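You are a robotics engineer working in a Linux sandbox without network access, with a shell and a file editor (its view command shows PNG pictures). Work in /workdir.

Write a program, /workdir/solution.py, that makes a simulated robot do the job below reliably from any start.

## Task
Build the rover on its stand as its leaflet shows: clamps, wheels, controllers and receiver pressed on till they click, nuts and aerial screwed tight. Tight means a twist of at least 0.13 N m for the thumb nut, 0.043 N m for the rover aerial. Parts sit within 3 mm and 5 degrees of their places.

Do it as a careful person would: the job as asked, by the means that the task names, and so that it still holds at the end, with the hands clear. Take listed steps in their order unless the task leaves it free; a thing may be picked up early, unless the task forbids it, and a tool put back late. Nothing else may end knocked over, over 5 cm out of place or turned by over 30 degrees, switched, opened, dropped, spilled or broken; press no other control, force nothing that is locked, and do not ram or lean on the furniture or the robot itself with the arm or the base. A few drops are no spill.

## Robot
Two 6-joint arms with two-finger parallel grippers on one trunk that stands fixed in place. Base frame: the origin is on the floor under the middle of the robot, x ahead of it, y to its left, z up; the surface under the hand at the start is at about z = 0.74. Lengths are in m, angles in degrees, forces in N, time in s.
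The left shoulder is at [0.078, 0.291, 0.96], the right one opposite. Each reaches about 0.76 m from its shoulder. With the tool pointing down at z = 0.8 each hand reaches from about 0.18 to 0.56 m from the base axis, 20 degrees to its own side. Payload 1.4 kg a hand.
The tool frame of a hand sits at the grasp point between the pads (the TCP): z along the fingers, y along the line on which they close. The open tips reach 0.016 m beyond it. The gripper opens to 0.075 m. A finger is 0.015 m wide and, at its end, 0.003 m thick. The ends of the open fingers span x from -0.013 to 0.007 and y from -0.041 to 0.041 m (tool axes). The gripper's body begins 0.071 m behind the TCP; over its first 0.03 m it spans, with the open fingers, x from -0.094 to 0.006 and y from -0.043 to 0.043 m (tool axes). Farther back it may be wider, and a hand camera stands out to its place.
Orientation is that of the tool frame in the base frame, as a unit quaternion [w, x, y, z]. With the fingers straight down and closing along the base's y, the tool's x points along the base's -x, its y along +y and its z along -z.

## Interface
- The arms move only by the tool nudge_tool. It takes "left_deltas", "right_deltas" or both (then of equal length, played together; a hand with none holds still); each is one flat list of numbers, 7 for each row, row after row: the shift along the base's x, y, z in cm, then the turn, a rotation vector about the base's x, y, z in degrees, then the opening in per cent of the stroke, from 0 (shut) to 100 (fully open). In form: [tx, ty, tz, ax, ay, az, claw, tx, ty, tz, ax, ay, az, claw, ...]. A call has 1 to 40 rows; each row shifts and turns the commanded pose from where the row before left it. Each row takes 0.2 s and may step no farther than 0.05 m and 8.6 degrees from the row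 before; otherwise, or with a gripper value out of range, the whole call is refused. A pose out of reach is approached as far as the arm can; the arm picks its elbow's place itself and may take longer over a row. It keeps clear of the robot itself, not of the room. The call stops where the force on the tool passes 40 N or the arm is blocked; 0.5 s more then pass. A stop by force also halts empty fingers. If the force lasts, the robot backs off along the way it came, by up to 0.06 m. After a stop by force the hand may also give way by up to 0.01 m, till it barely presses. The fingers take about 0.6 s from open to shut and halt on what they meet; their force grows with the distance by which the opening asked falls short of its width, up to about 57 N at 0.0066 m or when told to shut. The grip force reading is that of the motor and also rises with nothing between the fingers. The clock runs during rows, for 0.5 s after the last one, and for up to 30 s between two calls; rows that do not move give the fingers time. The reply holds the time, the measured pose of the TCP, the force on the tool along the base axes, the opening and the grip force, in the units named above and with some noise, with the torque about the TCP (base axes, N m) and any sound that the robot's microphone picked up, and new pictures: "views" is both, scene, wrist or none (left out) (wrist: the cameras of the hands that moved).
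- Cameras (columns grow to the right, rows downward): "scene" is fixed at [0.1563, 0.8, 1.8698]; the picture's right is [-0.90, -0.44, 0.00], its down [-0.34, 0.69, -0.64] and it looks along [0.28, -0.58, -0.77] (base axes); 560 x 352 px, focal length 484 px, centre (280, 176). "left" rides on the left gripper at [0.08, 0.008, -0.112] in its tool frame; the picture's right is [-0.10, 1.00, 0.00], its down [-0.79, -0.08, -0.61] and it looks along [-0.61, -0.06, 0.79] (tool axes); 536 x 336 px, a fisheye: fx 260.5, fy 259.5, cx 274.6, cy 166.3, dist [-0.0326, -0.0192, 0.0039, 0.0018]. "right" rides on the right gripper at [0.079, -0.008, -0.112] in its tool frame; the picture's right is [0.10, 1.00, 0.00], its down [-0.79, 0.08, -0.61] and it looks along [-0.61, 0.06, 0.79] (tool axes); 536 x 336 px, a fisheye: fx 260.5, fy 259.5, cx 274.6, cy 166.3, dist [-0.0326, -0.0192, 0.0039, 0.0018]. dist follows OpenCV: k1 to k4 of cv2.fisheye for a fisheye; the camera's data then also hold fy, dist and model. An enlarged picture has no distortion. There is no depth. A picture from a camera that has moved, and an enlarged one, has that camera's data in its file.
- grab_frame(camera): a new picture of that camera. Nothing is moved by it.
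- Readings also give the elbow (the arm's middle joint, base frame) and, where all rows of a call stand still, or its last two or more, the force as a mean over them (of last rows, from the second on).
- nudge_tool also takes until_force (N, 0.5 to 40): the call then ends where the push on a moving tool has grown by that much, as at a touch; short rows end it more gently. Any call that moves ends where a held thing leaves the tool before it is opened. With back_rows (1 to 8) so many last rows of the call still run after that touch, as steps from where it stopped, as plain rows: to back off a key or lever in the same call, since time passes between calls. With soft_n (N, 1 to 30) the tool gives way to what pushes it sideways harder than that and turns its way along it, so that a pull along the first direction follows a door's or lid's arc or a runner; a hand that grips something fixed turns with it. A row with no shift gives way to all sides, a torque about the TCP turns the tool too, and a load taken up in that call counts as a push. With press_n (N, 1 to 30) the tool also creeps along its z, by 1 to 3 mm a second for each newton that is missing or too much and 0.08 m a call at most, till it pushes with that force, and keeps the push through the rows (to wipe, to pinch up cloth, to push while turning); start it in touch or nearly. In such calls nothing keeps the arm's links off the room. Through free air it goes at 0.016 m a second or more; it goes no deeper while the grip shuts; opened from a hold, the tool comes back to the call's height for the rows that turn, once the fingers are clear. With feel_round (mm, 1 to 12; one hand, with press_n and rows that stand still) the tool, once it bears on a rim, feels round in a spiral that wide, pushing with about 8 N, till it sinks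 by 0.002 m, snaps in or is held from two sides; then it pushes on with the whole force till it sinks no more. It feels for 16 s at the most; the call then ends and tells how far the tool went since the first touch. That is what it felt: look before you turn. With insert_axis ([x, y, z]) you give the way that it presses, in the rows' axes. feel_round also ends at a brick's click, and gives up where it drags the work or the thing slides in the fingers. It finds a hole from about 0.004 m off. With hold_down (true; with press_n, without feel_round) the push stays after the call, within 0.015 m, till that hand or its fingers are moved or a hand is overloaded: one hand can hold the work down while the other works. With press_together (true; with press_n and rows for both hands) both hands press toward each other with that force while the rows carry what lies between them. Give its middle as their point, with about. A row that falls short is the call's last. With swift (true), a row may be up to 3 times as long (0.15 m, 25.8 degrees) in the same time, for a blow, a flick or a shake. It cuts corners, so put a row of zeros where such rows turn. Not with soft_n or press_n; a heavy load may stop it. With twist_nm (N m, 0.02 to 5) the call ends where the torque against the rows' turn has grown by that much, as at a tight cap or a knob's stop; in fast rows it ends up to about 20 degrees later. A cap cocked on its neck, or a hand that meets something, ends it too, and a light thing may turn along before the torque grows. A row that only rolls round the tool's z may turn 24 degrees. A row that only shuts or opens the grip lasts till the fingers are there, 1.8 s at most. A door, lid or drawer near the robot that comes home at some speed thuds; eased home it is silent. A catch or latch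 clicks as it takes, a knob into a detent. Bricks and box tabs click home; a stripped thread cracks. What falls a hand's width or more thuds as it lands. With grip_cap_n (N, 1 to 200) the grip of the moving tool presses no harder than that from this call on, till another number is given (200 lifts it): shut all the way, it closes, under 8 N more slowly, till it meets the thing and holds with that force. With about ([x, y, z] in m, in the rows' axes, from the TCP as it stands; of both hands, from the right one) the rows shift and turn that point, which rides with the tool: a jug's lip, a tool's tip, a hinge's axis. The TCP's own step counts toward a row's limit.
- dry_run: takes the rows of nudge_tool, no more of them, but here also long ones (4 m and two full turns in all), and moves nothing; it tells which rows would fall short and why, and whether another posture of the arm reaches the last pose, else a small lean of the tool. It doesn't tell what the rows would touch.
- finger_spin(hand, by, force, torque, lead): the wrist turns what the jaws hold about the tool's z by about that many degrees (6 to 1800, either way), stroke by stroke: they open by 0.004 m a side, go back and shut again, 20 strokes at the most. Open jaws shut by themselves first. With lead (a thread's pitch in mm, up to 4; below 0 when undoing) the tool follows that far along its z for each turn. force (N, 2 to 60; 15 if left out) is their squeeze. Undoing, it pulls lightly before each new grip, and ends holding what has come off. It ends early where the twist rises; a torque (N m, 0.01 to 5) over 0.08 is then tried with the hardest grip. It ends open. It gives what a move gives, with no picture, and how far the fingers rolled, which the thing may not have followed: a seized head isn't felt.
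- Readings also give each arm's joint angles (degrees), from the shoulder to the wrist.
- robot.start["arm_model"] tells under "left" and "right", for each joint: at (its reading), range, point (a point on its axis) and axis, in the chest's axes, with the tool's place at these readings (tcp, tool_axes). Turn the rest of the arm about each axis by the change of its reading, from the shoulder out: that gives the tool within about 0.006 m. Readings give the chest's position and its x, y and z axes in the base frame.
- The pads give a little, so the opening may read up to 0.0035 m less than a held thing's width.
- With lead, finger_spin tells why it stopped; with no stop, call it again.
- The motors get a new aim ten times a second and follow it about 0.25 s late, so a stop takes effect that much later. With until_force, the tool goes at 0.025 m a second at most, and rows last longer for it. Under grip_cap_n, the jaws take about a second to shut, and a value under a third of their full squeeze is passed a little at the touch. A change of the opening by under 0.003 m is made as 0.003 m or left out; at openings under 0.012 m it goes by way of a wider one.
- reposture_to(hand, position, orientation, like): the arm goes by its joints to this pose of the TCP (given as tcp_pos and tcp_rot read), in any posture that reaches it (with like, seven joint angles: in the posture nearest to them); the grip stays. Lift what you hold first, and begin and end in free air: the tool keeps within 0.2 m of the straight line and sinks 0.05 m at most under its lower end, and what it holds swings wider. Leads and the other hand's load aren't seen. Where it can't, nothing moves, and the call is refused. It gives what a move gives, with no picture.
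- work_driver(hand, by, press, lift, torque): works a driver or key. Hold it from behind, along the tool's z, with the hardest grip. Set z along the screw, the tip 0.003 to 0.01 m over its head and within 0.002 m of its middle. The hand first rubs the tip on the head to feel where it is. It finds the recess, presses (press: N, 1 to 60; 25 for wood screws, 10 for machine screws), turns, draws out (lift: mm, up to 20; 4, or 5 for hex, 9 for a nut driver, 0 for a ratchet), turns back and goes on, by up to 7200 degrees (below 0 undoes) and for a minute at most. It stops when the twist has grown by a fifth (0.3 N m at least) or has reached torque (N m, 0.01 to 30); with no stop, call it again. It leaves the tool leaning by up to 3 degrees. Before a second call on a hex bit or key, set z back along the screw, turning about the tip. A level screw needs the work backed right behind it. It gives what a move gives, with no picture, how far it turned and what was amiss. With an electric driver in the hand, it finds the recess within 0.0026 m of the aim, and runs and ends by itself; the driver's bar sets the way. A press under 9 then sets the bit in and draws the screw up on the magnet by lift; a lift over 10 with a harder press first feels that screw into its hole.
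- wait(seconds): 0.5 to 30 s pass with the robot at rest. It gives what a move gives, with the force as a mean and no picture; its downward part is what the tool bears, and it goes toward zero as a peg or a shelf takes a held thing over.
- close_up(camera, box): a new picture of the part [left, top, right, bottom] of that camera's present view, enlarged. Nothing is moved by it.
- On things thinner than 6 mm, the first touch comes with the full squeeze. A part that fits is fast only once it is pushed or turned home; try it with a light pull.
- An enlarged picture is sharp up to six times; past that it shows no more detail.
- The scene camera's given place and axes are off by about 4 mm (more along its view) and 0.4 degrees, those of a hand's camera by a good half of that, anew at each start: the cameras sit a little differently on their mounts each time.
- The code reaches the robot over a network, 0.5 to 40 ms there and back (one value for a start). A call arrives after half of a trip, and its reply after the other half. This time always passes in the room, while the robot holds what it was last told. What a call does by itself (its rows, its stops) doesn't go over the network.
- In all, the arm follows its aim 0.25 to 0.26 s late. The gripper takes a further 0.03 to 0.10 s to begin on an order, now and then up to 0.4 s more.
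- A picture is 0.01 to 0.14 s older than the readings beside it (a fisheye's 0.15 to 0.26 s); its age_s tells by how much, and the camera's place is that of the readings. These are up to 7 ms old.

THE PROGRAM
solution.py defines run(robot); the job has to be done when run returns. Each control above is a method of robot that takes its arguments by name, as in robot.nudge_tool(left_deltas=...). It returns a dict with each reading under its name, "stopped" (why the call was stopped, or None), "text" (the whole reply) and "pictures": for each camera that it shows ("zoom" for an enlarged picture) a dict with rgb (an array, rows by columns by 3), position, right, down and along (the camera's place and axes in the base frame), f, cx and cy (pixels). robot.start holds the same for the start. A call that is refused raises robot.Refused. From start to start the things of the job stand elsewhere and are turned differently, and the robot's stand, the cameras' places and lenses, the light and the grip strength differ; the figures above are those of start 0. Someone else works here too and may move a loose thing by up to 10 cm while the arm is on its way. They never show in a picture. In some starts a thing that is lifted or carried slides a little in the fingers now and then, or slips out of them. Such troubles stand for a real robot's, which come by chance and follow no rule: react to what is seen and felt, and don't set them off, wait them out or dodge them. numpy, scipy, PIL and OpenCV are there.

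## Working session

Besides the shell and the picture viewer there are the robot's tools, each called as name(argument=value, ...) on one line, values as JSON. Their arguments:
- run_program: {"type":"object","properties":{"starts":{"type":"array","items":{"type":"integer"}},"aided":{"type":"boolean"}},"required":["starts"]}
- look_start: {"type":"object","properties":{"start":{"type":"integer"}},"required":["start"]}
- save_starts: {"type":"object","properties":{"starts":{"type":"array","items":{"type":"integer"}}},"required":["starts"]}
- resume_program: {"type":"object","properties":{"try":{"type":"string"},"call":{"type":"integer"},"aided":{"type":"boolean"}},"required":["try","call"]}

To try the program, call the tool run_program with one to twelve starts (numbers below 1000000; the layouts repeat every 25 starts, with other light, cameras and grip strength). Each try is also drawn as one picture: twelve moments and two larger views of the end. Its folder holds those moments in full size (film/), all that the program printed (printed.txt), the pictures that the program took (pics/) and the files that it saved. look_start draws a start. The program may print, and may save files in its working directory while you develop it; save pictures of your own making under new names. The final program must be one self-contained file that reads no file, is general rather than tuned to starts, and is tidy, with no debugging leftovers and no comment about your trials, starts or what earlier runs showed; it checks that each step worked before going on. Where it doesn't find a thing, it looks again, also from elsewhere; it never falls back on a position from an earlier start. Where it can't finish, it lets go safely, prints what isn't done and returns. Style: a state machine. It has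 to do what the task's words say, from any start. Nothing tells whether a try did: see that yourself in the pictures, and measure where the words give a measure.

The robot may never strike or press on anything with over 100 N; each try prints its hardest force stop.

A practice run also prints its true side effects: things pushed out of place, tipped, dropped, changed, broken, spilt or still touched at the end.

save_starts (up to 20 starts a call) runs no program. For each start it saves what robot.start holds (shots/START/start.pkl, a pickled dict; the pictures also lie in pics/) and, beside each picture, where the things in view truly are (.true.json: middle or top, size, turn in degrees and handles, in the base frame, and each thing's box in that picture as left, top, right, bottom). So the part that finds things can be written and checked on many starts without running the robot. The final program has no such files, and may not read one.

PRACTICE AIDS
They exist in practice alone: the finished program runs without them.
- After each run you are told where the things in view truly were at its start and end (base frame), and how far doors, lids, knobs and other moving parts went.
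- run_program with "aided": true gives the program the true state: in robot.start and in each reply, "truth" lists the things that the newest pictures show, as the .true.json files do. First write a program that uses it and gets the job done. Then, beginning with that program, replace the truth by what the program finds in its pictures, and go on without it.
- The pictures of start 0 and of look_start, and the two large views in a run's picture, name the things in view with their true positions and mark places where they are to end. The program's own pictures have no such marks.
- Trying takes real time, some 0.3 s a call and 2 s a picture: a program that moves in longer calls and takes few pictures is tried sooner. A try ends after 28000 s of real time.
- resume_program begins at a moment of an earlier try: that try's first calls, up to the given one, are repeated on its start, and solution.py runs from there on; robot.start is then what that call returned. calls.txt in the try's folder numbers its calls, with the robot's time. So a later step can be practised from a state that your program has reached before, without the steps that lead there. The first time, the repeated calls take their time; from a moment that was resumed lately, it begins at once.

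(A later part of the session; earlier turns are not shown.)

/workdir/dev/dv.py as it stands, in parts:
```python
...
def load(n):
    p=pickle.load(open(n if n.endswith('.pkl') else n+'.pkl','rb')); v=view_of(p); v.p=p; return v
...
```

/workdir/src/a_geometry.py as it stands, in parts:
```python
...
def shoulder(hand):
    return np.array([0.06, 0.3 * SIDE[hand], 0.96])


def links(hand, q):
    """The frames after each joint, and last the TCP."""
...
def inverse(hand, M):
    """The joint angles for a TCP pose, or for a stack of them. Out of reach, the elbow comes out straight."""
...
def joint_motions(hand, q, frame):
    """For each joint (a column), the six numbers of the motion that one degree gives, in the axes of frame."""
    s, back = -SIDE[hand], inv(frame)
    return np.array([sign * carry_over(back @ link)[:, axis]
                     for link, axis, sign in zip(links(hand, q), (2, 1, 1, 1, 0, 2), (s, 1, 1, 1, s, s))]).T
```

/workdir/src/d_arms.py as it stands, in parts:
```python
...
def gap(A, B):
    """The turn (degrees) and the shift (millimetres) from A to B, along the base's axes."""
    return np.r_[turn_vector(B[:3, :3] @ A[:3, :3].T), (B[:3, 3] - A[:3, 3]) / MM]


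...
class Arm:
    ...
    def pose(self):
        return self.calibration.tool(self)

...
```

View /workdir/start0/pics/000_scene.png

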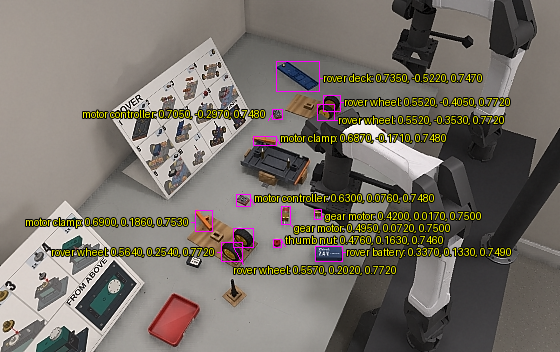

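```bash
cd /workdir; cat dev/dv.py dev/m.py dev/plan.py; ls runs/016_start3 runs/015_start5 | head -50; cat runs/016_start3/log.txt | head; cat runs/016_start3/printed.txt | head
```

```text
import sys,os,pickle,glob,time,json
sys.path.insert(0,'/workdir/src')
from c_vision import *
from PIL import Image
np.set_printoptions(precision=2,suppress=True,linewidth=200)
def load(n):
    p=pickle.load(open(n if n.endswith('.pkl') else n+'.pkl','rb')); v=view_of(p); v.p=p; return v
def draw(view, bodies, others=(), scale=2, gamma=0.65, text=''):
    im = cv2.resize((255 * (view.rgb / 255.) ** gamma).astype(np.uint8), None, fx=scale, fy=scale, interpolation=cv2.INTER_CUBIC)
    for i, (solids, M) in enumerate(bodies):
        if not any(s.seen for s in solids): continue
        pts = outline(view, solids, M, [b for j, b in enumerate(bodies) if j != i] + list(others), 600)[0]
        for u in (view.pixel(move(M, pts)) + 0.5) * scale - 0.5:
            cv2.circle(im, (int(u[0] * 16), int(u[1] * 16)), 8*scale, [(0, 255, 0), (255, 0, 255), (0, 255, 255)][i % 3], -1, cv2.LINE_AA, 4)
    im=np.ascontiguousarray(im[::-1, ::-1]) if im.shape[0] == im.shape[1] else im
    cv2.putText(im,text,(5,16*scale),0,0.5*scale,(255,255,0),scale)
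    return im
def montage(ims,cols,out='/tmp/a.png',size=None):
    if size: ims=[cv2.resize(i,None,fx=size/max(i.shape[:2]),fy=size/max(i.shape[:2]),interpolation=cv2.INTER_AREA) for i in ims]
    h=max(i.shape[0] for i in ims); w=max(i.shape[1] for i in ims); rows=(len(ims)+cols-1)//cols; im=np.zeros((rows*h,cols*w,3),np.uint8)
    for k,a in enumerate(ims): im[k//cols*h:k//cols*h+a.shape[0],k%cols*w:k%cols*w+a.shape[1]]=a
    Image.fromarray(im).save(out)
from dv import *
# montage of trace pictures: m.py cols size files...
cols,size=int(sys.argv[1]),int(sys.argv[2])
montage([np.array(Image.open(f).convert('RGB')) for f in sys.argv[3:]],cols,size=size)
from harness import *
from g_job import *
import g_job
class Fake:
    def __init__(s,n): s.start=pickle.load(open(f'/workdir/shots/{n}/start.pkl','rb'))
def world(n):
    f=f'/tmp/world{n}.pkl'
    if os.path.exists(f): return pickle.load(open(f,'rb'))
    w=Workbench(Fake(n)); w.park=lambda a:None
    rgb,ff,c,P=pickle.load(open(sorted(glob.glob(f'/workdir/runs/*_start{n}/overview.pkl'))[-1],'rb'))
    g_job.overview=lambda r:View(rgb,ff,c,P); builtins.keep=lambda *a:None
    w.survey(); del w.park; w.robot=None
    for a in w.arms: a.robot=None
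    pickle.dump(w,open(f,'wb')); return w
def desc(h):
    T=h.tool; return f"lean{np.degrees(np.arccos(-T[2,2])):3.0f} az{heading(T[:,2]):4.0f} c{h.cost:.1f}"
if __name__=='__main__':
  for n in sys.argv[1:]:
    w=world(int(n)); print('start',n,w.chassis.pose[:2,3]*1000)
    for p in leaflet()[:int(os.environ.get('UPTO',99))]:
        t0=time.time(); line=''
        for k in range(3):
            c=w.route([t for t in w.things if t.name==p.name and t.parent is None],p)
            if c is None: line+=' NONE'; break
            t=c.take.thing; leave=c.leave
            line+=f" | {c.arm.hand[0]} w{c.take.width*1000:.0f} {desc(c.take)} > {desc(leave)} {'stage' if c.staged else 'fit'} {c.cost:.1f}"
            t.put(leave.part)
            if not c.staged: break
        ts=[t for t in w.things if t.name==p.name and t.parent is None]
        if c is None and not ts: continue
        t=t if c else ts[0]
        if c is None: line+=str(t.pose[:2,3]*1000)
        t.put(w.base_of(p).pose@p.home,w.chassis)
        if p.name=='clamp':
            k=poke(w.arms,move(t.pose,np.array([0,0,.0084])),-UP,w.points(t)); line+=' poke '+(f'{k[0].hand} {k[1][:3,2]}' if k else 'NONE')
        print(f'{p.name:10s}{time.time()-t0:4.1f}s',line)
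runs/015_start5:
calls.txt
ck
film
film.png
log.txt
overview.pkl
pics
printed.txt
solution.py
tr

runs/016_start3:
calls.txt
film
film.png
ident.pkl
pics
printed.txt
solution.pycat: runs/016_start3/log.txt: No such file or directory
```

```bash
cd /workdir; cat > dev/id1.py <<'E'
from harness import *
from d_arms import *
for n in (3,4,9):
  L=pickle.load(open(f'/workdir/runs/016_start{n}/ident.pkl','rb'))
  for hand in ('left','right'):
    l=[e for e in L if e['hand']==hand]
    if n==3 and hand=='left':
      prev=None
      for e in l[:54]:
        qa=inverse(hand,e['path'][-1]); qr=inverse(hand,e['read'])
        d=qa-(inverse(hand,prev['path'][-1]) if prev else qa)
        print(f"{e['tag']:5s}",'cart',gap(e['path'][-1],e['read']),'dq',d,'lag',qa-qr,'rq',e['q']-qr,e['stopped'] or '')
        prev=e
E
cd dev; python id1.py
```

```text
go    cart [ 0.11 -0.04  0.   -3.    4.1   0.  ] dq [0. 0. 0. 0. 0. 0.] lag [ 0.49  0.79 -1.17  0.41 -0.08  0.49] rq [ 0.07  0.07 -0.18  0.2  -0.01  0.01] 
peck  cart [ 0.   -0.16 -0.11  0.28  0.88  2.9 ] dq [ 0.17  0.45  0.26 -0.71  0.01  0.16] lag [ 0.11  0.25  0.31 -0.41 -0.01  0.23] rq [-0.07 -0.02 -0.06 -0.    0.04 -0.03] 
peck  cart [-0.   -0.16  0.11  0.13  0.21  0.5 ] dq [-0.15 -0.3   0.45 -0.15 -0.01 -0.15] lag [ 0.03  0.15 -0.1   0.1  -0.02 -0.08] rq [-0.   -0.02 -0.22  0.25  0.04 -0.09] 
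peck  cart [ 0.11 -0.04  0.12  0.13  0.14  0.6 ] dq [-0.25 -0.09  0.14 -0.05 -0.02 -0.25] lag [-0.02  0.03  0.09 -0.1  -0.13 -0.13] rq [-0.   -0.04 -0.07  0.1  -0.04 -0.08] 
peck  cart [ 0.   -0.16  0.    0.44  0.73  2.  ] dq [ 0.28  0.12 -0.18  0.06  0.02  0.28] lag [ 0.11  0.17  0.22 -0.24 -0.01  0.11] rq [ 0.04 -0.02 -0.06  0.2   0.05 -0.03] 
peck  cart [-0.   -0.16  0.11  0.36  0.02  2.3 ] dq [-0.04  0.08 -0.11  0.04 -0.   -0.04] lag [ 0.01  0.19  0.27 -0.3  -0.02 -0.1 ] rq [-0.02  0.02 -0.1   0.2   0.04 -0.  ] 
peck  cart [-0.   -0.16  0.11  0.79 -0.27  2.4 ] dq [-0.12 -0.07  0.11 -0.04 -0.01 -0.12] lag [-0.02  0.09  0.44 -0.37 -0.03 -0.14] rq [-0.03 -0.01 -0.14  0.17  0.05 -0.01] 
rest  cart [-0.   -0.16  0.11  0.79 -0.27  2.4 ] dq [0. 0. 0. 0. 0. 0.] lag [-0.02  0.09  0.44 -0.37 -0.03 -0.14] rq [-0.03 -0.01 -0.14  0.17  0.05 -0.01] 
move  cart [ 0.08  0.49 -0.32 -2.01  1.2  -3.82] dq [ 0.22 -0.53 -1.74  2.64 -0.04  1.58] lag [ 0.11 -0.17 -0.68  0.36  0.02  0.43] rq [-0.02 -0.04 -0.23  0.26  0.04 -0.03] 
move  cart [ 0.17  0.27  0.13  0.08 -0.54 -1.2 ] dq [-1.02 -1.98  3.45 -1.35 -2.12 -2.89] lag [-0.13 -0.35  0.21 -0.14 -0.16 -0.25] rq [-0.03 -0.04 -0.09  0.22 -0.02 -0.02] 
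move  cart [-0.13 -0.13  0.14 -0.52  1.01  1.22] dq [ 0.47  1.37 -1.83  0.75  2.17  0.82] lag [ 0.2   0.34 -0.2   0.01  0.12  0.05] rq [ 0.04 -0.12  0.04  0.01 -0.01 -0.05] 
move  cart [ 0.26  0.48  0.06 -2.4   2.44  0.6 ] dq [ 1.94  2.77 -1.76 -1.91 -1.06  1.51] lag [ 0.22  0.14 -0.12 -0.54 -0.17  0.18] rq [ 0.01 -0.09 -0.02  0.07  0.06  0.07] 
move  cart [-0.09  0.56 -0.08 -0.16 -0.24 -1.95] dq [-2.3  -4.3   4.83 -1.12  2.21 -1.58] lag [ 0.02 -0.58  0.34 -0.3   0.16  0.09] rq [ 0.01 -0.11  0.01  0.02 -0.02  0.07] 
rest  cart [-0.09  0.45  0.03  0.14 -0.04 -2.25] dq [0. 0. 0. 0. 0. 0.] lag [ 0.06 -0.55  0.23 -0.12  0.15  0.02] rq [-0.05 -0.18  0.1   0.01 -0.04 -0.  ] 
move  cart [ 0.12 -0.17  0.   -0.3   0.41  1.82] dq [-0.33  1.19  0.65 -1.57 -1.01 -1.05] lag [-0.01  0.32 -0.03 -0.14 -0.14  0.  ] rq [ 0.01  0.   -0.11  0.16 -0.02  0.03] 
move  cart [-0.13 -0.21 -0.08 -1.11  1.52 -1.05] dq [ 1.34  2.4  -6.3   5.19 -0.2   2.46] lag [ 0.24  0.45 -0.9   0.67  0.13  0.3 ] rq [ 0.02  0.03 -0.08  0.18  0.04  0.07] 
move  cart [-0.2  -0.34 -0.13 -1.18  0.88  0.18] dq [ 1.48  3.5  -4.22  1.69  0.15  1.99] lag [ 0.14  0.66 -0.94  0.65  0.16  0.27] rq [ 0.04  0.04 -0.2   0.17  0.03 -0.05] 
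move  cart [ 0.22  0.52  0.18 -1.09  0.96 -1.12] dq [-4.1  -4.49  6.37 -4.34 -0.93 -5.05] lag [ 0.07 -0.3   0.15 -0.38 -0.18 -0.09] rq [ 0.07 -0.03 -0.08  0.08  0.12  0.03] 
move  cart [-0.15  0.18  0.08 -1.9   1.44 -0.33] dq [ 2.54  0.54 -0.39 -0.07  0.89  3.49] lag [ 0.25  0.29 -0.52  0.08  0.18  0.15] rq [ 0.01 -0.08  0.05  0.01 -0.1  -0.01] 
tiny  cart [-0.25  0.07 -0.04 -0.57  1.39  1.07] dq [ 0.27 -0.03  0.51 -0.48  0.03  0.27] lag [ 0.3   0.19 -0.04 -0.18  0.29  0.31] rq [-0.01 -0.05  0.02  0.03 -0.02  0.08] 
tiny  cart [-0.25  0.07 -0.04 -1.27  0.72  0.26] dq [-0.03  0.09 -0.19  0.09 -0.   -0.03] lag [ 0.19  0.28 -0.36  0.05  0.28  0.2 ] rq [ 0.02  0.05 -0.12  0.17 -0.02  0.  ] 
tiny  cart [-0.25  0.07 -0.04 -0.39  0.43  0.99] dq [ 0.13 -0.17  0.54 -0.37  0.01  0.13] lag [ 0.16  0.12  0.05 -0.19  0.28  0.18] rq [-0.03 -0.04 -0.15  0.09 -0.04  0.06] 
tiny  cart [-0.26  0.18 -0.04  0.14 -0.39  0.02] dq [-0.17 -0.14 -0.02  0.16 -0.02 -0.17] lag [ 0.06 -0.18  0.25 -0.22  0.29  0.08] rq [ 0.04 -0.2   0.08  0.01 -0.02  0.12] 
tiny  cart [-0.26  0.29 -0.04  0.36 -0.99 -1.13] dq [-0.02 -0.23  0.04  0.18 -0.   -0.02] lag [-0.01 -0.41  0.32 -0.17  0.29 -0.  ] rq [-0.02 -0.21  0.1  -0.02 -0.01  0.06] 
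tiny  cart [-0.26  0.07  0.07 -1.15 -0.16 -0.12] dq [ 0.01  0.55 -0.77  0.22  0.    0.01] lag [ 0.07  0.21 -0.35  0.11  0.26 -0.03] rq [-0.05 -0.04 -0.1   0.14 -0.04  0.02] 
go    cart [ 0.18 -0.12  0.47 -4.5   1.5   2.  ] dq [  1.55   4.1   -5.66 -17.52  -5.26 -18.49] lag [-0.01  1.24 -1.48  0.35 -0.38 -0.35] rq [ 0.02 -0.   -0.07  0.2  -0.03 -0.01] 
peck  cart [ 0.14 -0.36  0.46 -0.31  0.61  3.1 ] dq [-0.15  0.26  0.52 -0.77 -0.06 -0.14] lag [-0.03  0.55 -0.22  0.03 -0.38 -0.36] rq [-0.05 -0.06 -0.03  0.14 -0.07 -0.09] 
peck  cart [ 0.19 -0.37  0.24  1.52  0.53  0.8 ] dq [ 0.1  -0.07  0.11 -0.05  0.04  0.09] lag [-0.01  0.02  0.07  0.25 -0.33 -0.12] rq [-0.03 -0.01 -0.05  0.21 -0.05 -0.04] 
peck  cart [ 0.14  0.01  0.22 -0.59 -0.01 -0.8 ] dq [-0.06 -0.04  0.05 -0.02 -0.02 -0.05] lag [-0.08  0.08 -0.3   0.21 -0.25 -0.21] rq [-0.05 -0.12  0.03  0.19  0.05  0.02] 
peck  cart [ 0.12 -0.1   0.22  0.52  1.68  0.7 ] dq [ 0.17 -0.03  0.04 -0.03  0.07  0.16] lag [ 0.16  0.06  0.06 -0.03 -0.15  0.  ] rq [ 0.02 -0.12  0.04  0.07  0.07  0.07] 
peck  cart [ 0.1  -0.24  0.21  1.03  0.38  2.  ] dq [-0.14  0.05 -0.09  0.04 -0.06 -0.13] lag [ 0.    0.08  0.29 -0.14 -0.21 -0.13] rq [ 0.   -0.05 -0.05  0.13 -0.03  0.07] 
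peck  cart [ 0.06 -0.35  0.32  1.38  0.86  2.6 ] dq [ 0.03  0.18 -0.28  0.1   0.01  0.03] lag [ 0.08  0.15  0.29 -0.09 -0.2  -0.18] rq [-0.06 -0.06 -0.06  0.17 -0.03 -0.11] 
rest  cart [ 0.06 -0.35  0.32  1.28  0.66  2.8 ] dq [0. 0. 0. 0. 0. 0.] lag [ 0.05  0.17  0.3  -0.12 -0.21 -0.2 ] rq [ 0.01 -0.04 -0.05  0.14 -0.04 -0.04] 
move  cart [ 0.35  0.06  0.15 -1.17 -0.6  -0.59] dq [-0.58  0.77 -4.01  3.71 -1.84 -1.16] lag [-0.24  0.14 -0.31  0.08 -0.47 -0.22] rq [ 0.01 -0.14  0.04  0.04  0.04 -0.08] 
move  cart [-0.19  0.42 -0.26 -2.28  0.67 -4.7 ] dq [ 2.51 -0.92  3.62 -3.41  2.34  2.42] lag [ 0.15 -0.03 -0.96  0.6   0.41  0.26] rq [-0.01 -0.08 -0.03  0.16 -0.02 -0.03] 
move  cart [ 0.39  0.17 -0.07 -1.63 -0.63 -1.86] dq [-1.71 -2.61  3.93 -0.85 -1.26 -1.03] lag [-0.26  0.04 -0.43  0.16 -0.4  -0.03] rq [-0.01 -0.01 -0.02  0.17 -0.08  0.01] 
move  cart [-0.06  0.24  0.02 -1.36  1.37  0.12] dq [ 0.79  2.84 -3.2  -0.42  1.7   1.79] lag [ 0.18  0.16 -0.16 -0.23  0.16  0.11] rq [ 0.04 -0.13  0.14  0.    0.08 -0.04] 
move  cart [-0.2  -0.07  0.11  0.28 -0.15  1.14] dq [-0.89 -0.06  0.62 -0.12  0.81 -2.12] lag [ 0.05  0.08  0.11 -0.08  0.14 -0.13] rq [-0.   -0.14  0.19 -0.13 -0.04 -0.06] 
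rest  cart [-0.28 -0.06 -0.03  0.18 -0.45  0.84] dq [0. 0. 0. 0. 0. 0.] lag [ 0.05  0.08  0.05 -0.02  0.28 -0.04] rq [-0.   -0.15  0.13  0.03 -0.01  0.03] 
move  cart [ 0.35 -0.31 -0.21 -0.3   0.3   0.64] dq [ 0.07  1.07 -5.1   4.72 -0.78  0.8 ] lag [-0.1   0.33 -0.43  0.33 -0.32  0.26] rq [-0.03 -0.06 -0.04  0.16 -0.02 -0.07] 
move  cart [ 0.15  0.25  0.41  0.65  0.55 -2.26] dq [ 0.08 -0.62  0.17  1.25 -0.66 -0.7 ] lag [ 0.02 -0.45  0.25 -0.04 -0.25 -0.32] rq [ 0.01 -0.13  0.06  0.03  0.01 -0.05] 
move  cart [ 0.4   0.68  0.39 -1.14 -1.29 -2.34] dq [-2.06 -1.66  6.31 -5.73 -1.86 -2.45] lag [-0.33 -0.51  0.42 -0.58 -0.58 -0.54] rq [-0.08 -0.12 -0.08  0.12 -0.06 -0.02] 
move  cart [-0.36  0.46 -0.11 -1.66  0.35  0.47] dq [ 2.39  1.51 -0.83 -1.74  1.64  2.03] lag [ 0.18  0.06  0.11 -0.57  0.52  0.08] rq [ 0.05 -0.06  0.04  0.07  0.09  0.07] 
move  cart [ 0.08  0.45 -0.07 -1.77 -0.98 -4.33] dq [-1.18 -0.42 -2.9   3.06 -0.93  0.15] lag [-0.16 -0.23 -0.53  0.31 -0.05 -0.08] rq [ 0.08 -0.03 -0.    0.09  0.05 -0.04] 
tiny  cart [ 0.08  0.45 -0.07 -1.14  0.18 -2.49] dq [ 0.23 -0.05  0.41 -0.38  0.1   0.21] lag [ 0.   -0.25 -0.06 -0.15  0.02  0.06] rq [ 0.02 -0.11  0.05  0.02  0.02 -0.  ] 
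tiny  cart [ 0.04  0.23 -0.06 -2.13 -0.07 -2.46] dq [ 0.09  0.3  -0.73  0.43  0.04  0.09] lag [-0.05  0.17 -0.77  0.37 -0.    0.01] rq [-0.03  0.02 -0.02  0.1   0.06 -0.05] 
tiny  cart [-0.07  0.25 -0.08 -0.97  1.92 -2.15] dq [ 0.61 -0.16 -0.02  0.13  0.27  0.55] lag [ 0.27 -0.02 -0.41  0.17  0.25  0.27] rq [-0.02 -0.11  0.06  0.07  0.05  0.06] 
tiny  cart [-0.07  0.25 -0.08  0.3   0.49 -1.74] dq [-0.26 -0.42  1.02 -0.58 -0.11 -0.24] lag [ 0.12 -0.34  0.19 -0.09  0.18  0.13] rq [-0.01 -0.12  0.04  0.09  0.09  0.06] 
tiny  cart [-0.09  0.14 -0.08 -0.08 -0.36 -1.3 ] dq [-0.02 -0.09 -0.16  0.24 -0.01 -0.02] lag [-0.   -0.16 -0.02  0.06  0.13  0.02] rq [-0.01 -0.06 -0.01  0.1   0.05 -0.04] 
tiny  cart [-0.17 -0.33 -0.08 -0.18 -0.16  2.88] dq [-0.01  0.87 -1.04  0.17 -0.   -0.01] lag [ 0.03  0.46 -0.16  0.04  0.15  0.04] rq [ 0.02 -0.1   0.1   0.01  0.07 -0.01] 
go    cart [ 0.06  0.43 -0.13 -2.3   0.7   3.5 ] dq [  0.94  10.43 -11.21 -13.57   5.21   9.66] lag [ 0.06  0.38  0.36 -1.18  0.13  0.13] rq [ 0.01 -0.11  0.12 -0.04 -0.06  0.02] 
peck  cart [-0.09 -0.03 -0.16 -0.97 -0.38  4.3 ] dq [-0.07  0.17  0.63 -0.8  -0.04 -0.05] lag [-0.01  0.45  0.19 -0.6   0.16  0.06] rq [ 0.01 -0.01  0.02  0.13  0.01  0.01] 
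peck  cart [-0.08  0.08 -0.17  0.28  0.65  3.  ] dq [ 0.14 -0.29  0.5  -0.21  0.09  0.11] lag [ 0.13  0.04  0.65 -0.76  0.26  0.17] rq [ 0.01 -0.03 -0.02  0.18  0.02  0.  ] 
peck  cart [-0.09 -0.03 -0.16  0.95  0.01  4.7 ] dq [-0.    0.24 -0.41  0.17 -0.   -0.  ] lag [ 0.07  0.    1.06 -1.02  0.21  0.13] rq [ 0.05 -0.11  0.2  -0.15  0.07 -0.04] 
```

```bash
cd /workdir/dev; cat > id2.py <<'E'
from harness import *
from d_arms import *
for n in (3,4,9):
  L=pickle.load(open(f'/workdir/runs/016_start{n}/ident.pkl','rb'))
  for hand in ('left','right'):
    l=[e for e in L if e['hand']==hand]
    groups=[]
    for e in l:
        if e['tag']=='go': groups.append([])
        groups[-1].append(e)
    print(n,hand)
    for g in groups:
        P=np.array([gap(e['path'][-1],e['read']) for e in g if e['tag']=='peck'][1:])
        Mv=np.array([gap(e['path'][-1],e['read']) for e in g if e['tag']=='move'])
        T=np.array([gap(e['path'][-1],e['read']) for e in g if e['tag']=='tiny'])
        print('  q',np.round(g[0]['q']),'peck m',P.mean(0)[3:],'sd',P.std(0,ddof=1)[3:],'| move m',Mv.mean(0)[3:],'sd',Mv.std(0)[3:],'| tiny sd',T.std(0)[3:])
E
python id2.py
```

```text
3 left
  q [ 7. 26. 90. 59. 91.  7.] peck m [0.37 0.17 1.56] sd [0.27 0.37 0.93] | move m [-1.06  0.91 -0.56] sd [0.8  0.82 1.56] | tiny sd [0.6  0.78 0.74]
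  q [  9.  30.  84.  40.  86. -10.] peck m [0.77 0.69 1.06] sd [0.85 0.64 1.31] | move m [-1.04 -0.04 -1.37] sd [0.9  0.79 1.96] | tiny sd [0.82 0.76 1.87]
  q [10. 42. 70. 28. 90.  0.] peck m [ 0.24 -0.23  2.86] sd [0.46 0.61 1.11] | move m [-0.04 -1.1  -0.63] sd [0.6  0.77 2.33] | tiny sd [0.23 0.88 1.11]
  q [ 6. 49. 64. 17. 94.  4.] peck m [ 0.66 -0.88  2.02] sd [1.26 0.37 2.86] | move m [ 0.21 -0.69 -1.2 ] sd [0.82 0.82 3.31] | tiny sd [0.89 0.59 2.2 ]
  q [  6.  28.  90.  48.  91. -74.] peck m [ 0.32 -0.71  1.3 ] sd [0.17 0.44 0.84] | move m [ 0.25 -0.43 -0.16] sd [0.59 0.58 2.05] | tiny sd [0.14 0.69 1.7 ]
  q [ 17.  35.  81.  34. 118.  40.] peck m [-0.3  -0.94  1.5 ] sd [0.84 0.51 1.41] | move m [-0.66 -0.62 -0.91] sd [1.04 0.62 1.73] | tiny sd [0.77 0.58 0.63]
  q [  6.  35. 127. -57.  77. -94.] peck m [-0.92 -1.32  1.  ] sd [0.58 0.66 0.77] | move m [-1.26 -1.62 -0.33] sd [0.67 0.63 2.42] | tiny sd [0.7  0.4  1.26]
3 right
  q [ 7. 26. 90. 59. 90.  7.] peck m [-0.55  0.63  1.1 ] sd [1.1  0.39 1.06] | move m [-0.29 -0.21  0.06] sd [1.07 0.78 1.69] | tiny sd [0.85 0.46 0.9 ]
  q [  9.  32.  83.  41.  86. -10.] peck m [0.12 0.16 2.02] sd [0.71 0.39 1.06] | move m [ 0.33  0.18 -0.18] sd [0.82 0.97 1.99] | tiny sd [0.96 0.74 0.94]
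  q [10. 43. 69. 28. 90.  0.] peck m [ 0.7  -0.53  1.44] sd [0.59 0.18 1.51] | move m [ 0.6  -1.   -0.13] sd [0.77 1.28 2.89] | tiny sd [0.36 0.38 0.82]
  q [ 6. 48. 66. 16. 94.  3.] peck m [0.39 0.4  2.94] sd [0.58 0.89 2.18] | move m [ 0.18  0.59 -0.94] sd [0.62 1.75 2.47] | tiny sd [0.7  0.58 3.03]
  q [  6.  29.  89.  48.  92. -74.] peck m [0.4  1.12 0.54] sd [0.37 0.22 1.13] | move m [-0.18  0.32 -2.31] sd [1.18 1.5  1.28] | tiny sd [1.   0.49 0.67]
  q [ 17.  36.  80.  34. 118.  40.] peck m [-0.35  0.3   0.76] sd [0.59 1.2  1.77] | move m [-0.56  0.35 -0.9 ] sd [0.59 0.8  2.01] | tiny sd [0.7  0.39 1.24]
  q [  6.  35. 127. -57.  76. -94.] peck m [-1.73  0.45  0.2 ] sd [0.26 0.65 1.74] | move m [-1.51 -0.18 -1.55] sd [1.   0.88 2.5 ] | tiny sd [0.76 0.4  1.52]
4 left
  q [ 8. 27. 88. 60. 90.  8.] peck m [ 0.49 -0.36  2.  ] sd [0.73 0.37 1.22] | move m [-0.46 -0.89 -0.49] sd [0.92 0.84 1.41] | tiny sd [0.51 0.5  0.7 ]
  q [  9.  31.  84.  40.  86. -10.] peck m [ 1.09 -0.23  3.  ] sd [0.77 0.37 1.19] | move m [-0.14 -0.64 -0.12] sd [1.11 1.1  2.82] | tiny sd [1.01 0.91 1.67]
  q [10. 42. 71. 27. 90.  0.] peck m [ 1.11 -0.43  4.06] sd [0.57 0.44 0.79] | move m [ 0.18 -0.77  0.81] sd [0.77 0.9  2.61] | tiny sd [0.66 0.72 2.31]
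  q [ 6. 48. 66. 15. 94.  3.] peck m [ 0.54 -1.04  3.42] sd [0.76 0.72 2.11] | move m [-0.28 -0.88  1.1 ] sd [0.65 1.24 3.35] | tiny sd [0.38 0.48 2.77]
  q [  6.  28.  89.  48.  91. -74.] peck m [1.11 0.36 2.98] sd [1.13 0.71 1.25] | move m [0.06 0.1  1.32] sd [0.52 1.02 1.32] | tiny sd [0.45 0.31 1.62]
  q [ 17.  35.  80.  34. 118.  40.] peck m [1.05 0.14 3.86] sd [0.4  0.54 1.  ] | move m [ 0.63 -0.09  1.06] sd [0.88 0.75 1.64] | tiny sd [0.65 0.28 1.42]
  q [  6.  34. 127. -56.  76. -94.] peck m [-0.11 -0.61  3.88] sd [0.29 0.66 0.54] | move m [ 0.23 -0.79  2.03] sd [0.7  0.83 1.56] | tiny sd [0.53 0.33 1.08]
4 right
  q [ 8. 27. 89. 59. 90.  7.] peck m [0.   0.88 0.98] sd [0.64 0.69 0.94] | move m [ 0.16  0.45 -0.1 ] sd [0.34 0.85 0.79] | tiny sd [0.62 0.29 0.83]
  q [  9.  31.  83.  41.  86. -10.] peck m [ 0.37 -0.08  1.94] sd [0.35 0.45 0.92] | move m [ 0.06 -0.06  0.29] sd [0.7  1.15 1.77] | tiny sd [0.34 0.37 0.84]
  q [10. 42. 71. 26. 90.  0.] peck m [ 0.49 -0.23  0.68] sd [0.96 0.19 2.29] | move m [ 0.2  -0.34 -0.87] sd [0.86 1.06 3.28] | tiny sd [0.36 0.52 0.86]
  q [ 6. 48. 66. 16. 94.  3.] peck m [0.69 0.36 3.06] sd [0.49 0.37 1.5 ] | move m [ 0.15 -0.8   0.38] sd [0.69 1.03 3.06] | tiny sd [0.3  0.29 1.04]
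  q [  6.  28.  90.  48.  92. -74.] peck m [0.68 0.06 1.6 ] sd [0.94 0.44 1.03] | move m [ 0.51 -1.18 -1.26] sd [0.69 0.54 1.95] | tiny sd [0.19 0.61 0.36]
  q [ 17.  36.  81.  33. 118.  39.] peck m [ 1.08 -0.81  1.72] sd [0.53 0.36 0.66] | move m [ 0.97 -0.61 -1.72] sd [0.92 0.95 2.57] | tiny sd [0.7  0.41 1.67]
  q [  6.  35. 127. -57.  76. -94.] peck m [ 0.63 -0.54 -0.34] sd [0.22 0.9  1.05] | move m [ 1.11 -1.02 -3.34] sd [0.91 1.51 2.26] | tiny sd [0.47 0.57 0.9 ]
9 left
  q [ 8. 26. 89. 60. 91.  7.] peck m [0.26 0.58 2.02] sd [0.64 0.38 0.45] | move m [0.18 0.08 0.21] sd [0.71 0.9  1.27] | tiny sd [0.96 0.34 0.61]
  q [  9.  31.  83.  41.  86. -10.] peck m [0.18 0.84 2.9 ] sd [0.72 0.56 1.79] | move m [-0.56  0.46  0.19] sd [0.53 1.05 2.23] | tiny sd [0.72 0.72 0.64]
  q [10. 42. 71. 27. 90.  0.] peck m [0.26 0.9  2.54] sd [0.66 0.45 1.67] | move m [-0.87  0.27  0.49] sd [0.75 1.   2.72] | tiny sd [0.54 0.69 2.13]
  q [ 6. 48. 65. 16. 94.  4.] peck m [0.17 0.2  3.06] sd [0.21 0.41 0.75] | move m [-0.44  0.32 -1.93] sd [0.76 1.74 3.12] | tiny sd [0.3 0.5 1. ]
  q [  6.  28.  90.  48.  92. -74.] peck m [0.67 0.26 2.74] sd [0.54 0.51 0.59] | move m [0.19 0.63 0.7 ] sd [0.35 0.94 1.7 ] | tiny sd [0.18 0.36 0.58]
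  q [ 17.  36.  79.  35. 118.  40.] peck m [1.79 0.68 3.96] sd [0.36 1.18 0.55] | move m [1.26 0.62 0.45] sd [0.65 1.11 2.09] | tiny sd [0.49 0.38 0.54]
  q [  6.  34. 127. -56.  76. -94.] peck m [ 1.86 -0.57  2.68] sd [0.18 0.24 0.66] | move m [1.29 0.42 0.08] sd [1.03 1.31 2.86] | tiny sd [0.91 0.51 2.69]
9 right
  q [ 7. 26. 89. 59. 90.  7.] peck m [0.74 0.13 1.46] sd [0.56 0.41 0.86] | move m [ 0.77 -0.25  0.03] sd [0.61 0.62 1.22] | tiny sd [0.74 0.41 1.42]
  q [  9.  31.  83.  41.  85. -10.] peck m [ 0.87 -1.33  0.76] sd [0.78 0.37 1.45] | move m [ 0.55 -0.26 -0.45] sd [0.54 1.   1.37] | tiny sd [0.32 0.71 1.18]
  q [10. 42. 71. 27. 90.  0.] peck m [ 1.14 -1.08  0.78] sd [0.6  0.81 1.99] | move m [-0.57 -0.7  -1.7 ] sd [0.82 1.24 2.67] | tiny sd [0.5  0.78 2.12]
  q [ 5. 48. 66. 16. 94.  3.] peck m [ 0.57 -0.69  1.54] sd [0.49 0.62 1.22] | move m [ 0.3  -1.   -1.18] sd [0.41 1.2  3.21] | tiny sd [0.83 0.36 3.93]
  q [  6.  28.  90.  47.  91. -74.] peck m [ 0.94 -0.83  1.44] sd [0.47 0.19 0.7 ] | move m [ 0.67 -0.48 -0.7 ] sd [0.76 0.9  1.45] | tiny sd [1.03 0.57 0.99]
  q [ 17.  36.  80.  34. 118.  39.] peck m [1.27 0.59 3.02] sd [0.32 0.53 1.06] | move m [ 0.94 -0.38 -1.27] sd [0.69 0.76 1.98] | tiny sd [0.4  0.35 1.75]
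  q [  5.  35. 127. -56.  76. -94.] peck m [ 0.19 -0.32  1.06] sd [0.11 0.14 0.57] | move m [ 0.34 -0.3   0.42] sd [0.94 0.44 1.65] | tiny sd [0.57 0.88 1.95]
```

```bash
cd /workdir/dev; cat > id3.py <<'E'
from harness import *
from d_arms import *
from scipy.optimize import least_squares
D={}
for n in (3,4,9):
  L=pickle.load(open(f'/workdir/runs/016_start{n}/ident.pkl','rb'))
  for hand in ('left','right'):
    l=[e for e in L if e['hand']==hand]; rows=[]; prev=None
    for e in l:
        qs=inverse(hand,e['path']); dq=np.diff(np.vstack([qs[:1] if prev is None else prev[None],qs]),axis=0); prev=qs[-1]
        at=pose(None,e['path'][-1][:3,3]); J=joint_motions(hand,qs[-1],at)
        fr=links(hand,qs[-1]); r=lambda P,i: np.hypot(*(P[:2,3]-shoulder(hand)[:2]))-np.hypot(*(fr[i][:2,3]-shoulder(hand)[:2]))
        rows.append((e['tag'],dq,J,gap(e['path'][-1],e['read']),r(fr[4],1),r(fr[4],2),r(fr[6],3)))
    D[n,hand]=rows
W=1/np.array([.15,.15,.15,.6,.6,1.0])
def pred(rows,Lq,sag,soft):
    s=np.zeros(6); out=[]
    for tag,dq,J,g,r2,r3,r4 in rows:
        for d in dq:
            if soft>0: s=np.sign(d)+(s-np.sign(d))*np.exp(-np.abs(d)/(soft*Lq))
            else: s=np.clip(s+d/Lq,-1,1)
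        out.append(J@(-Lq*s+sag))
    return np.array(out)
for soft in (0,1,2):
  print('soft',soft)
  for k,rows in D.items():
    G=np.array([r[3] for r in rows]); use=np.array([r[0] not in('go','rest') for r in rows])
    f=lambda x:((pred(rows,np.exp(x[:6]),x[6:],soft)-G)*W)[use].ravel()
    x=least_squares(f,np.r_[np.log([.1,.25,.35,.3,.2,.1]),np.zeros(6)]).x
    R=(pred(rows,np.exp(x[:6]),x[6:],soft)-G); tags=np.array([r[0] for r in rows])
    print(k,'L',np.exp(x[:6]),'sag',x[6:],*[f'{t} {R[tags==t].std(0)[3:]}' for t in ('peck','move','tiny','go')],R[use].std(0)[:3])
    if soft==1 and k==(3,'left'): print('autocorr',[round(np.corrcoef(R[use][1:,i],R[use][:-1,i])[0,1],2) for i in range(6)])
E
python id3.py
```

```text
soft 0
(3, 'left') L [0.09 0.3  0.16 0.17 0.15 0.11] sag [ 0.07  0.06  0.11 -0.05  0.06  0.08] peck [0.8  0.79 1.3 ] move [0.82 0.82 1.08] tiny [0.84 1.05 1.21] go [1.38 1.91 1.23] [0.12 0.19 0.16]
(3, 'right') L [0.13 0.33 0.18 0.19 0.15 0.19] sag [ 0.02  0.04  0.2  -0.15  0.02  0.03] peck [0.74 0.87 1.4 ] move [0.95 0.85 1.17] tiny [0.65 0.84 1.  ] go [1.18 1.14 0.98] [0.12 0.19 0.14]
(4, 'left') L [0.09 0.33 0.18 0.1  0.11 0.14] sag [ 0.05 -0.06 -0.05  0.08  0.05 -0.  ] peck [0.64 0.69 1.24] move [0.78 0.76 1.33] tiny [0.57 0.69 1.38] go [1.24 0.93 1.4 ] [0.13 0.2  0.13]
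(4, 'right') L [0.1  0.35 0.12 0.11 0.15 0.11] sag [-0.04  0.25 -0.15  0.05 -0.05 -0.05] peck [0.66 0.84 1.34] move [0.76 0.81 1.21] tiny [0.6  0.64 1.27] go [0.6  1.35 1.61] [0.13 0.19 0.13]
(9, 'left') L [0.11 0.34 0.12 0.1  0.12 0.14] sag [-0.06  0.12 -0.24  0.27  0.03 -0.03] peck [0.71 0.72 0.75] move [0.91 0.84 1.05] tiny [0.8  0.77 1.14] go [0.81 0.54 0.73] [0.16 0.18 0.13]
(9, 'right') L [0.11 0.32 0.17 0.13 0.15 0.14] sag [-0.09  0.22 -0.13  0.02 -0.1  -0.04] peck [0.52 0.8  1.21] move [0.76 0.61 0.91] tiny [0.66 0.63 1.07] go [0.5  0.92 0.82] [0.13 0.2  0.13]
soft 1
(3, 'left') L [0.09 0.37 0.22 0.22 0.17 0.12] sag [ 0.07  0.06  0.12 -0.06  0.06  0.08] peck [0.81 0.73 1.38] move [0.83 0.81 1.1 ] tiny [0.8  0.96 1.08] go [1.19 1.84 1.24] [0.12 0.19 0.15]
autocorr [np.float64(0.31), np.float64(0.24), np.float64(0.43), np.float64(0.38), np.float64(0.58), np.float64(0.31)]
(3, 'right') L [0.16 0.36 0.19 0.19 0.17 0.23] sag [ 0.02  0.04  0.21 -0.16  0.02  0.03] peck [0.77 0.73 1.51] move [0.95 0.83 1.18] tiny [0.66 0.84 1.2 ] go [1.17 1.3  0.91] [0.12 0.2  0.14]
(4, 'left') L [0.1  0.33 0.2  0.11 0.14 0.15] sag [ 0.05 -0.07 -0.04  0.07  0.05 -0.  ] peck [0.68 0.68 1.26] move [0.78 0.75 1.29] tiny [0.59 0.64 1.68] go [1.22 0.94 1.38] [0.13 0.21 0.13]
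(4, 'right') L [0.1  0.4  0.17 0.15 0.18 0.12] sag [-0.04  0.24 -0.14  0.04 -0.04 -0.04] peck [0.65 0.79 1.47] move [0.75 0.8  1.22] tiny [0.65 0.66 1.56] go [0.72 1.38 1.67] [0.12 0.19 0.13]
(9, 'left') L [0.13 0.37 0.14 0.13 0.15 0.17] sag [-0.06  0.11 -0.24  0.27  0.03 -0.03] peck [0.71 0.73 0.93] move [0.91 0.83 1.02] tiny [0.83 0.78 1.48] go [0.78 0.59 0.67] [0.15 0.18 0.13]
(9, 'right') L [0.12 0.32 0.17 0.13 0.16 0.15] sag [-0.1   0.21 -0.13  0.02 -0.1  -0.04] peck [0.54 0.81 1.36] move [0.76 0.61 0.87] tiny [0.67 0.57 1.21] go [0.52 0.94 0.75] [0.13 0.2  0.14]
soft 2
(3, 'left') L [0.1  0.35 0.2  0.19 0.17 0.12] sag [ 0.07  0.04  0.12 -0.05  0.06  0.08] peck [0.81 0.7  1.39] move [0.84 0.8  1.22] tiny [0.74 0.89 1.22] go [1.15 1.87 1.29] [0.12 0.19 0.15]
(3, 'right') L [0.15 0.35 0.17 0.17 0.16 0.22] sag [ 0.02  0.02  0.2  -0.15  0.02  0.03] peck [0.78 0.78 1.54] move [0.93 0.77 1.34] tiny [0.66 0.72 1.25] go [1.17 1.21 0.98] [0.12 0.2  0.13]
(4, 'left') L [0.1  0.32 0.18 0.08 0.14 0.15] sag [ 0.05 -0.1  -0.04  0.08  0.06  0.  ] peck [0.69 0.65 1.17] move [0.74 0.72 1.38] tiny [0.59 0.63 1.57] go [1.3  0.99 1.4 ] [0.13 0.22 0.13]
(4, 'right') L [0.1  0.4  0.14 0.1  0.17 0.12] sag [-0.04  0.22 -0.14  0.05 -0.04 -0.04] peck [0.65 0.82 1.54] move [0.74 0.77 1.27] tiny [0.64 0.61 1.17] go [0.6  1.38 1.7 ] [0.12 0.19 0.13]
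(9, 'left') L [0.14 0.37 0.13 0.09 0.15 0.15] sag [-0.06  0.08 -0.25  0.28  0.04 -0.03] peck [0.72 0.69 0.94] move [0.9  0.79 1.14] tiny [0.86 0.64 1.43] go [0.79 0.62 0.7 ] [0.15 0.18 0.13]
(9, 'right') L [0.12 0.29 0.15 0.11 0.16 0.15] sag [-0.09  0.19 -0.14  0.03 -0.11 -0.05] peck [0.54 0.75 1.33] move [0.76 0.58 0.96] tiny [0.65 0.49 1.29] go [0.5  0.95 0.8 ] [0.13 0.21 0.13]
```

```bash
cd /workdir/dev; cat > far.py <<'E'
from harness import *
for n in range(12):
    T={}
    for f in glob.glob(f'/workdir/shots/{n}/pics/*.true.json'):
        j=json.load(open(f)); 
        for t in (j if isinstance(j,list) else j.get('things',[])):
            p=t.get('middle') or t.get('top'); T[(t['name'],round(p[0],2),round(p[1],2))]=(p,t.get('turn'))
    out=[]
    for (name,_,_),(p,turn) in T.items():
        d=min(np.hypot(p[0]-.06,p[1]-s*.3) for s in (1,-1))
        if d>0.64: out.append(f"{name}({p[0]*1000:.0f},{p[1]*1000:.0f}) {d*1000:.0f}")
    print(n,len(T),'; '.join(out))
E
python far.py; ls /workdir/shots/3/pics; head -c 600 /workdir/shots/3/pics/*scene*.true.json; echo; tail -c 2500 /workdir/runs/015_start5/printed.txt; grep -E "STROKE|ARC|RESULT" /workdir/runs/015_start5/log.txt | cut -c1-330 | tail -42
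```

```text
000_left.json
000_left.png
000_left.true.json
000_right.json
000_right.png
000_right.true.json
000_scene.json
000_scene.png
000_scene.true.json
{"time_s": 0.0, "things": [{"name": "gear motor", "centre": [0.349, 0.1, 0.75], "size": [0.02, 0.02, 0.057], "yaw": 85.0, "tilt": 90, "foot_top_z": [0.74, 0.76], "box": [297, 224, 310, 241]}, {"name": "gear motor", "centre": [0.387, -0.129, 0.75], "size": [0.02, 0.02, 0.057], "yaw": 82.0, "tilt": 90, "foot_top_z": [0.74, 0.76], "box": [316, 177, 322, 187]}, {"name": "gear motor", "centre": [0.531, 0.198, 0.75], "size": [0.02, 0.02, 0.057], "yaw": 92.0, "tilt": 90, "foot_top_z": [0.74, 0.76], "box": [219, 228, 233, 245]}, {"name": "gear motor", "centre": [0.47, -0.152, 0.75], "size": [0.02, 0.0
[316 591s] STROKE 6 cap 8 w 18.9 5.6 at [-0.36 -0.05  0.27 -0.4  -1.76 -2.25] end [ 0.2   0.17  0.6  -0.88 -0.51 -2.06] T [ 0.01  0.   -0.01] [0.   0.11 0.11] [0.05 0.04 0.11] F [ 8.6  1.9 -0.9] [9.3 2.4 0.5] None
[319 597s] RESULT nut [ 0.91 -0.08  1.41 -0.56 -0.99  3.39] 0.83
[325 606s] STROKE 7 cap 8 w 18.9 7.2 at [-0.1  -0.13  0.05 -0.96 -1.64 -0.57] end [-0.34 -0.08  0.74 -0.81 -1.09 -0.99] T [ 0.04 -0.03  0.04] [0.01 0.03 0.09] [ 0.07 -0.01  0.06] F [ 0.6 -0.4  0.5] [3.8 1.3 0.4] None
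[328 612s] RESULT nut [ 0.93 -0.14  1.6  -0.59 -1.06  3.18] 0.82
[334 622s] STROKE 8 cap 8 w 18.9 6.9 at [-0.03  0.19  0.1  -1.28 -0.97 -3.5 ] end [-0.03  0.02  0.69 -1.   -0.83 -4.07] T [ 0.02  0.   -0.03] [ 0.01 -0.01  0.08] [0.07 0.02 0.07] F [ 2.6  0.1 -0.2] [-4.1 -4.  -1.2] None
[337 627s] RESULT nut [ 0.89 -0.05  1.61 -0.65 -1.25  2.94] 0.76
[343 637s] STROKE 9 cap 8 w 18.9 6.3 at [-0.11 -0.19  0.19 -1.19 -0.9  -0.41] end [ 0.1  -0.03  0.63 -0.3  -3.05 -1.12] T [ 0.08 -0.07  0.07] [0.   0.08 0.11] [ 0.03 -0.03  0.1 ] F [7.3 1.  0.3] [-11.   -6.2   0. ] None
[346 643s] RESULT nut [ 0.92 -0.16  1.54 -0.55 -0.96  2.58] 0.81
[352 653s] STROKE 10 cap 8 w 18.9 6.2 at [-0.01 -0.15  0.26 -0.8  -1.76 -1.36] end [-0.1  -0.06  0.81 -0.91 -1.01 -2.07] T [0.04 0.08 0.  ] [-0.06  0.14  0.09] [0.12 0.01 0.07] F [9.  1.3 0. ] [-7.6 -5.1 -0.1] None
[355 659s] RESULT nut [ 1.07 -0.1   1.56 -0.48 -0.76  2.25] 0.78
[361 670s] STROKE 11 cap 8 w 0.0 0.1 at [ 0.03 -0.93  0.17  1.87 -0.38 10.6 ] end [-0.52 -1.3   0.15  2.7  -2.67  6.85] T [ 0.01 -0.01  0.01] [ 0.01 -0.04  0.1 ] [ 0.   -0.07  0.  ] F [-5.  -1.8  2.7] [-10.9  -4.9   1.4] None
[364 675s] RESULT nut [ 0.44 -0.11  1.39 -0.47 -0.96  1.9 ] 0.8
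[370 685s] STROKE 12 cap 8 w 18.9 5.7 at [ 0.05 -0.29  0.45 -0.58 -1.1  -0.25] end [-0.32  0.15  0.57 -0.5  -1.09 -1.32] T [0.03 0.01 0.01] [0.01 0.1  0.12] [ 0.12 -0.04  0.08] F [ 7.7  0.9 -0.7] [-11.   -5.9   0.2] None
[373 690s] RESULT nut [ 0.98 -0.21  1.39 -0.43 -0.59  1.91] 0.82
[379 700s] STROKE 13 cap 8 w 18.9 5.8 at [ 0.39 -0.26  0.24 -0.48 -0.7  -1.49] end [ 0.17 -0.06  0.77 -0.2  -1.85 -2.08] T [0.05 0.01 0.04] [-0.02  0.    0.02] [ 0.04 -0.04  0.06] F [-0.9 -0.2 -0.5] [-6.9 -3.6  0.2] None
[382 706s] RESULT nut [ 1.05 -0.18  1.25 -0.49 -0.88  1.75] 0.81
[388 716s] STROKE 14 cap 8 w 18.9 7.1 at [-0.03 -0.3   0.37 -1.09 -1.41 -1.91] end [ 0.34 -0.13  0.61 -0.91 -1.85 -2.31] T [0.   0.   0.02] [ 0.06 -0.05  0.13] [ 0.04 -0.06  0.01] F [ 0.5 -0.3  0. ] [-11.6  -4.7   0.1] None
[391 721s] RESULT nut [ 0.98 -0.15  1.3  -0.65 -1.29  1.62] 0.84
[397 732s] STROKE 15 cap 8 w 18.9 6.9 at [-0.23 -0.24  0.57 -0.98 -1.24 -1.9 ] end [ 0.28  0.05  0.93 -0.68 -1.54 -2.67] T [-0.01  0.02  0.02] [0.03 0.07 0.08] [ 0.08 -0.03  0.06] F [ 6.8  0.9 -0.6] [-9.6 -6.1 -0.5] None
[400 739s] RESULT nut [ 1.08 -0.15  1.18 -0.53 -0.95  1.28] 0.84
[406 749s] STROKE 16 cap 8 w 18.9 5.6 at [-0.24 -0.33  0.36 -0.01 -1.42  2.79] end [ 0.08 -0.54  0.82 -0.33 -2.44  1.4 ] T [0.03 0.   0.01] [0.01 0.03 0.11] [0.08 0.02 0.12] F [3.7 1.5 1.2] [-9.3 -5.5 -0.2] None
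[409 755s] RESULT nut [ 1.09 -0.27  1.04 -0.5  -1.    1.01] 0.82
[415 765s] STROKE 17 cap 8 w 18.9 7.3 at [-0.52 -0.4   0.41 -1.88 -4.16 -0.33] end [ 0.38  0.21  1.24 -2.28 -1.16 -0.47] T [ 0.05 -0.03  0.04] [-0.01  0.08  0.12] [0.08 0.04 0.09] F [3.9 0.7 0.8] [3.8 3.  0.5] None
[418 770s] RESULT nut [ 1.1  -0.25  1.02 -0.55 -1.08  0.78] 0.77
[424 780s] STROKE 18 cap 8 w 19.2 9.3 at [-0.17 -0.    0.39 -0.58 -1.86 -0.78] end [ 0.18  0.08  0.9  -0.87 -2.15 -1.34] T [0.09 0.   0.05] [-0.05  0.08  0.08] [ 0.05 -0.01  0.1 ] F [ 4.9  1.  -0.6] [-9.6 -4.8 -0.9] None
[427 786s] RESULT nut [ 1.11 -0.26  0.48 -0.64 -1.52  0.7 ] 0.85
[433 796s] STROKE 19 cap 11 w 18.9 11.2 at [-0.06 -0.23  0.54 -0.73 -3.45 -0.8 ] end [ 0.51  0.26  1.26 -2.57 -1.17 -0.96] T [0.03 0.   0.04] [-0.01  0.05  0.14] [0.08 0.04 0.12] F [3.6 0.5 0.3] [-8.1 -3.9 -0.7] None
[436 801s] RESULT nut [ 1.04 -0.26  0.69 -0.88 -2.    0.89] 0.81
[442 811s] STROKE 20 cap 15 w 18.9 10.5 at [-0.32 -0.4   0.33 -0.85 -2.74 -0.83] end [ 0.34  0.3   1.05 -1.26 -1.66 -1.36] T [-0.04  0.03  0.02] [-0.03 -0.05  0.12] [0.04 0.02 0.12] F [ 1.4 -1.2 -0.1] [-8.9 -5.2  0.2] None
[445 817s] RESULT nut [ 1.1  -0.13  0.61 -0.74 -1.57  0.74] 0.8
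[451 827s] STROKE 21 cap 20 w 18.9 17.5 at [ 0.14 -0.17  0.27 -0.97 -2.8  -3.94] end [ 0.64  0.45  1.14 -3.56  0.25 -3.33] T [0.02 0.08 0.04] [0.05 0.08 0.09] [0.14 0.05 0.13] F [ 4.2  0.5 -0.5] [-11.2  -5.1  -2.1] None
[454 832s] RESULT nut [ 0.53 -0.33  0.02 -0.31 -0.87  0.11] 0.85
[460 842s] STROKE 22 cap 27 w 18.6 28.5 at [-0.16  0.09  0.59 -1.22 -2.66 -0.15] end [ 0.51  0.18  1.55 -3.19 -0.47 -0.34] T [ 0.05 -0.04 -0.01] [0.03 0.03 0.13] [ 0.14 -0.06  0.2 ] F [ 3.   0.1 -0.3] [-11.1  -5.5  -0.2] None
[463 847s] RESULT nut [ 1.24 -0.23 -0.28 -0.57 -1.17  0.59] 0.84
[469 857s] STROKE 23 cap 36 w 18.6 32.7 at [-0.08  0.11  0.29 -2.27 -4.19 -0.85] end [ 0.26  0.14  1.45 -2.77 -1.47 -1.13] T [-0.01  0.05  0.06] [-0.02  0.09  0.15] [ 0.06 -0.03  0.19] F [ 2.5  0.8 -0.1] [-11.7  -5.7   0.5] None
[472 862s] RESULT nut [ 1.08 -0.19  0.05 -0.89 -2.04  0.88] 0.84
[478 872s] STROKE 24 cap 48 w 18.1 43.4 at [ 0.38 -0.04  0.51 -1.03 -3.01 -1.12] end [ 0.41  0.94  1.93 -5.14  0.95 -0.77] T [0.   0.1  0.04] [0.03 0.09 0.37] [ 0.03 -0.01  0.15] F [-0.3 -0.7  2.9] [-11.4  -5.3  -0.1] None
[481 877s] RESULT nut [ 1.02 -0.16 -0.82 -0.87 -2.09  0.91] 0.84
[487 887s] STROKE 25 cap 57 w 0.0 43.1 at [ 0.17 -0.65  0.42 -1.87 -3.81 -0.73] end [ 0.47 -1.26  3.47 -1.03  0.69  7.43] T [ 0.07 -0.07 -0.04] [ 0.09 -0.1   0.25] [-0.01  0.01  0.03] F [ 0.1 -0.6  0.2] [-1.1  0.3  0.3] stopped in row 8 (right hand): the held thing left the tool; the commanded pose is now the measured one
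[490 892s] RESULT nut [ 0.51 -0.35 -1.16 -0.73 -0.3  -0.18] 0.79
[494 900s] STROKE 26 cap 57 w 0.0 44.8 at [ 0.24 -0.28  0.02  0.08  0.52  0.65] end [ 0.1  -1.72 -0.18  5.79 -1.39  7.42] T [-0.06 -0.04  0.  ] [-0.02 -0.11  0.1 ] [ 0.   -0.03  0.03] F [ 1.6 -1.1  1.3] [-10.7  -5.    0.8] None
[497 905s] RESULT nut [ 1.27  0.06 -1.22  0.24 -0.43  0.3 ] 0.78Traceback (most recent call last):
  File "/workdir/dev/far.py", line 7, in <module>
    p=t.get('middle') or t.get('top'); T[(t['name'],round(p[0],2),round(p[1],2))]=(p,t.get('turn'))
                                                          ~^^^
TypeError: 'NoneType' object is not subscriptable
```

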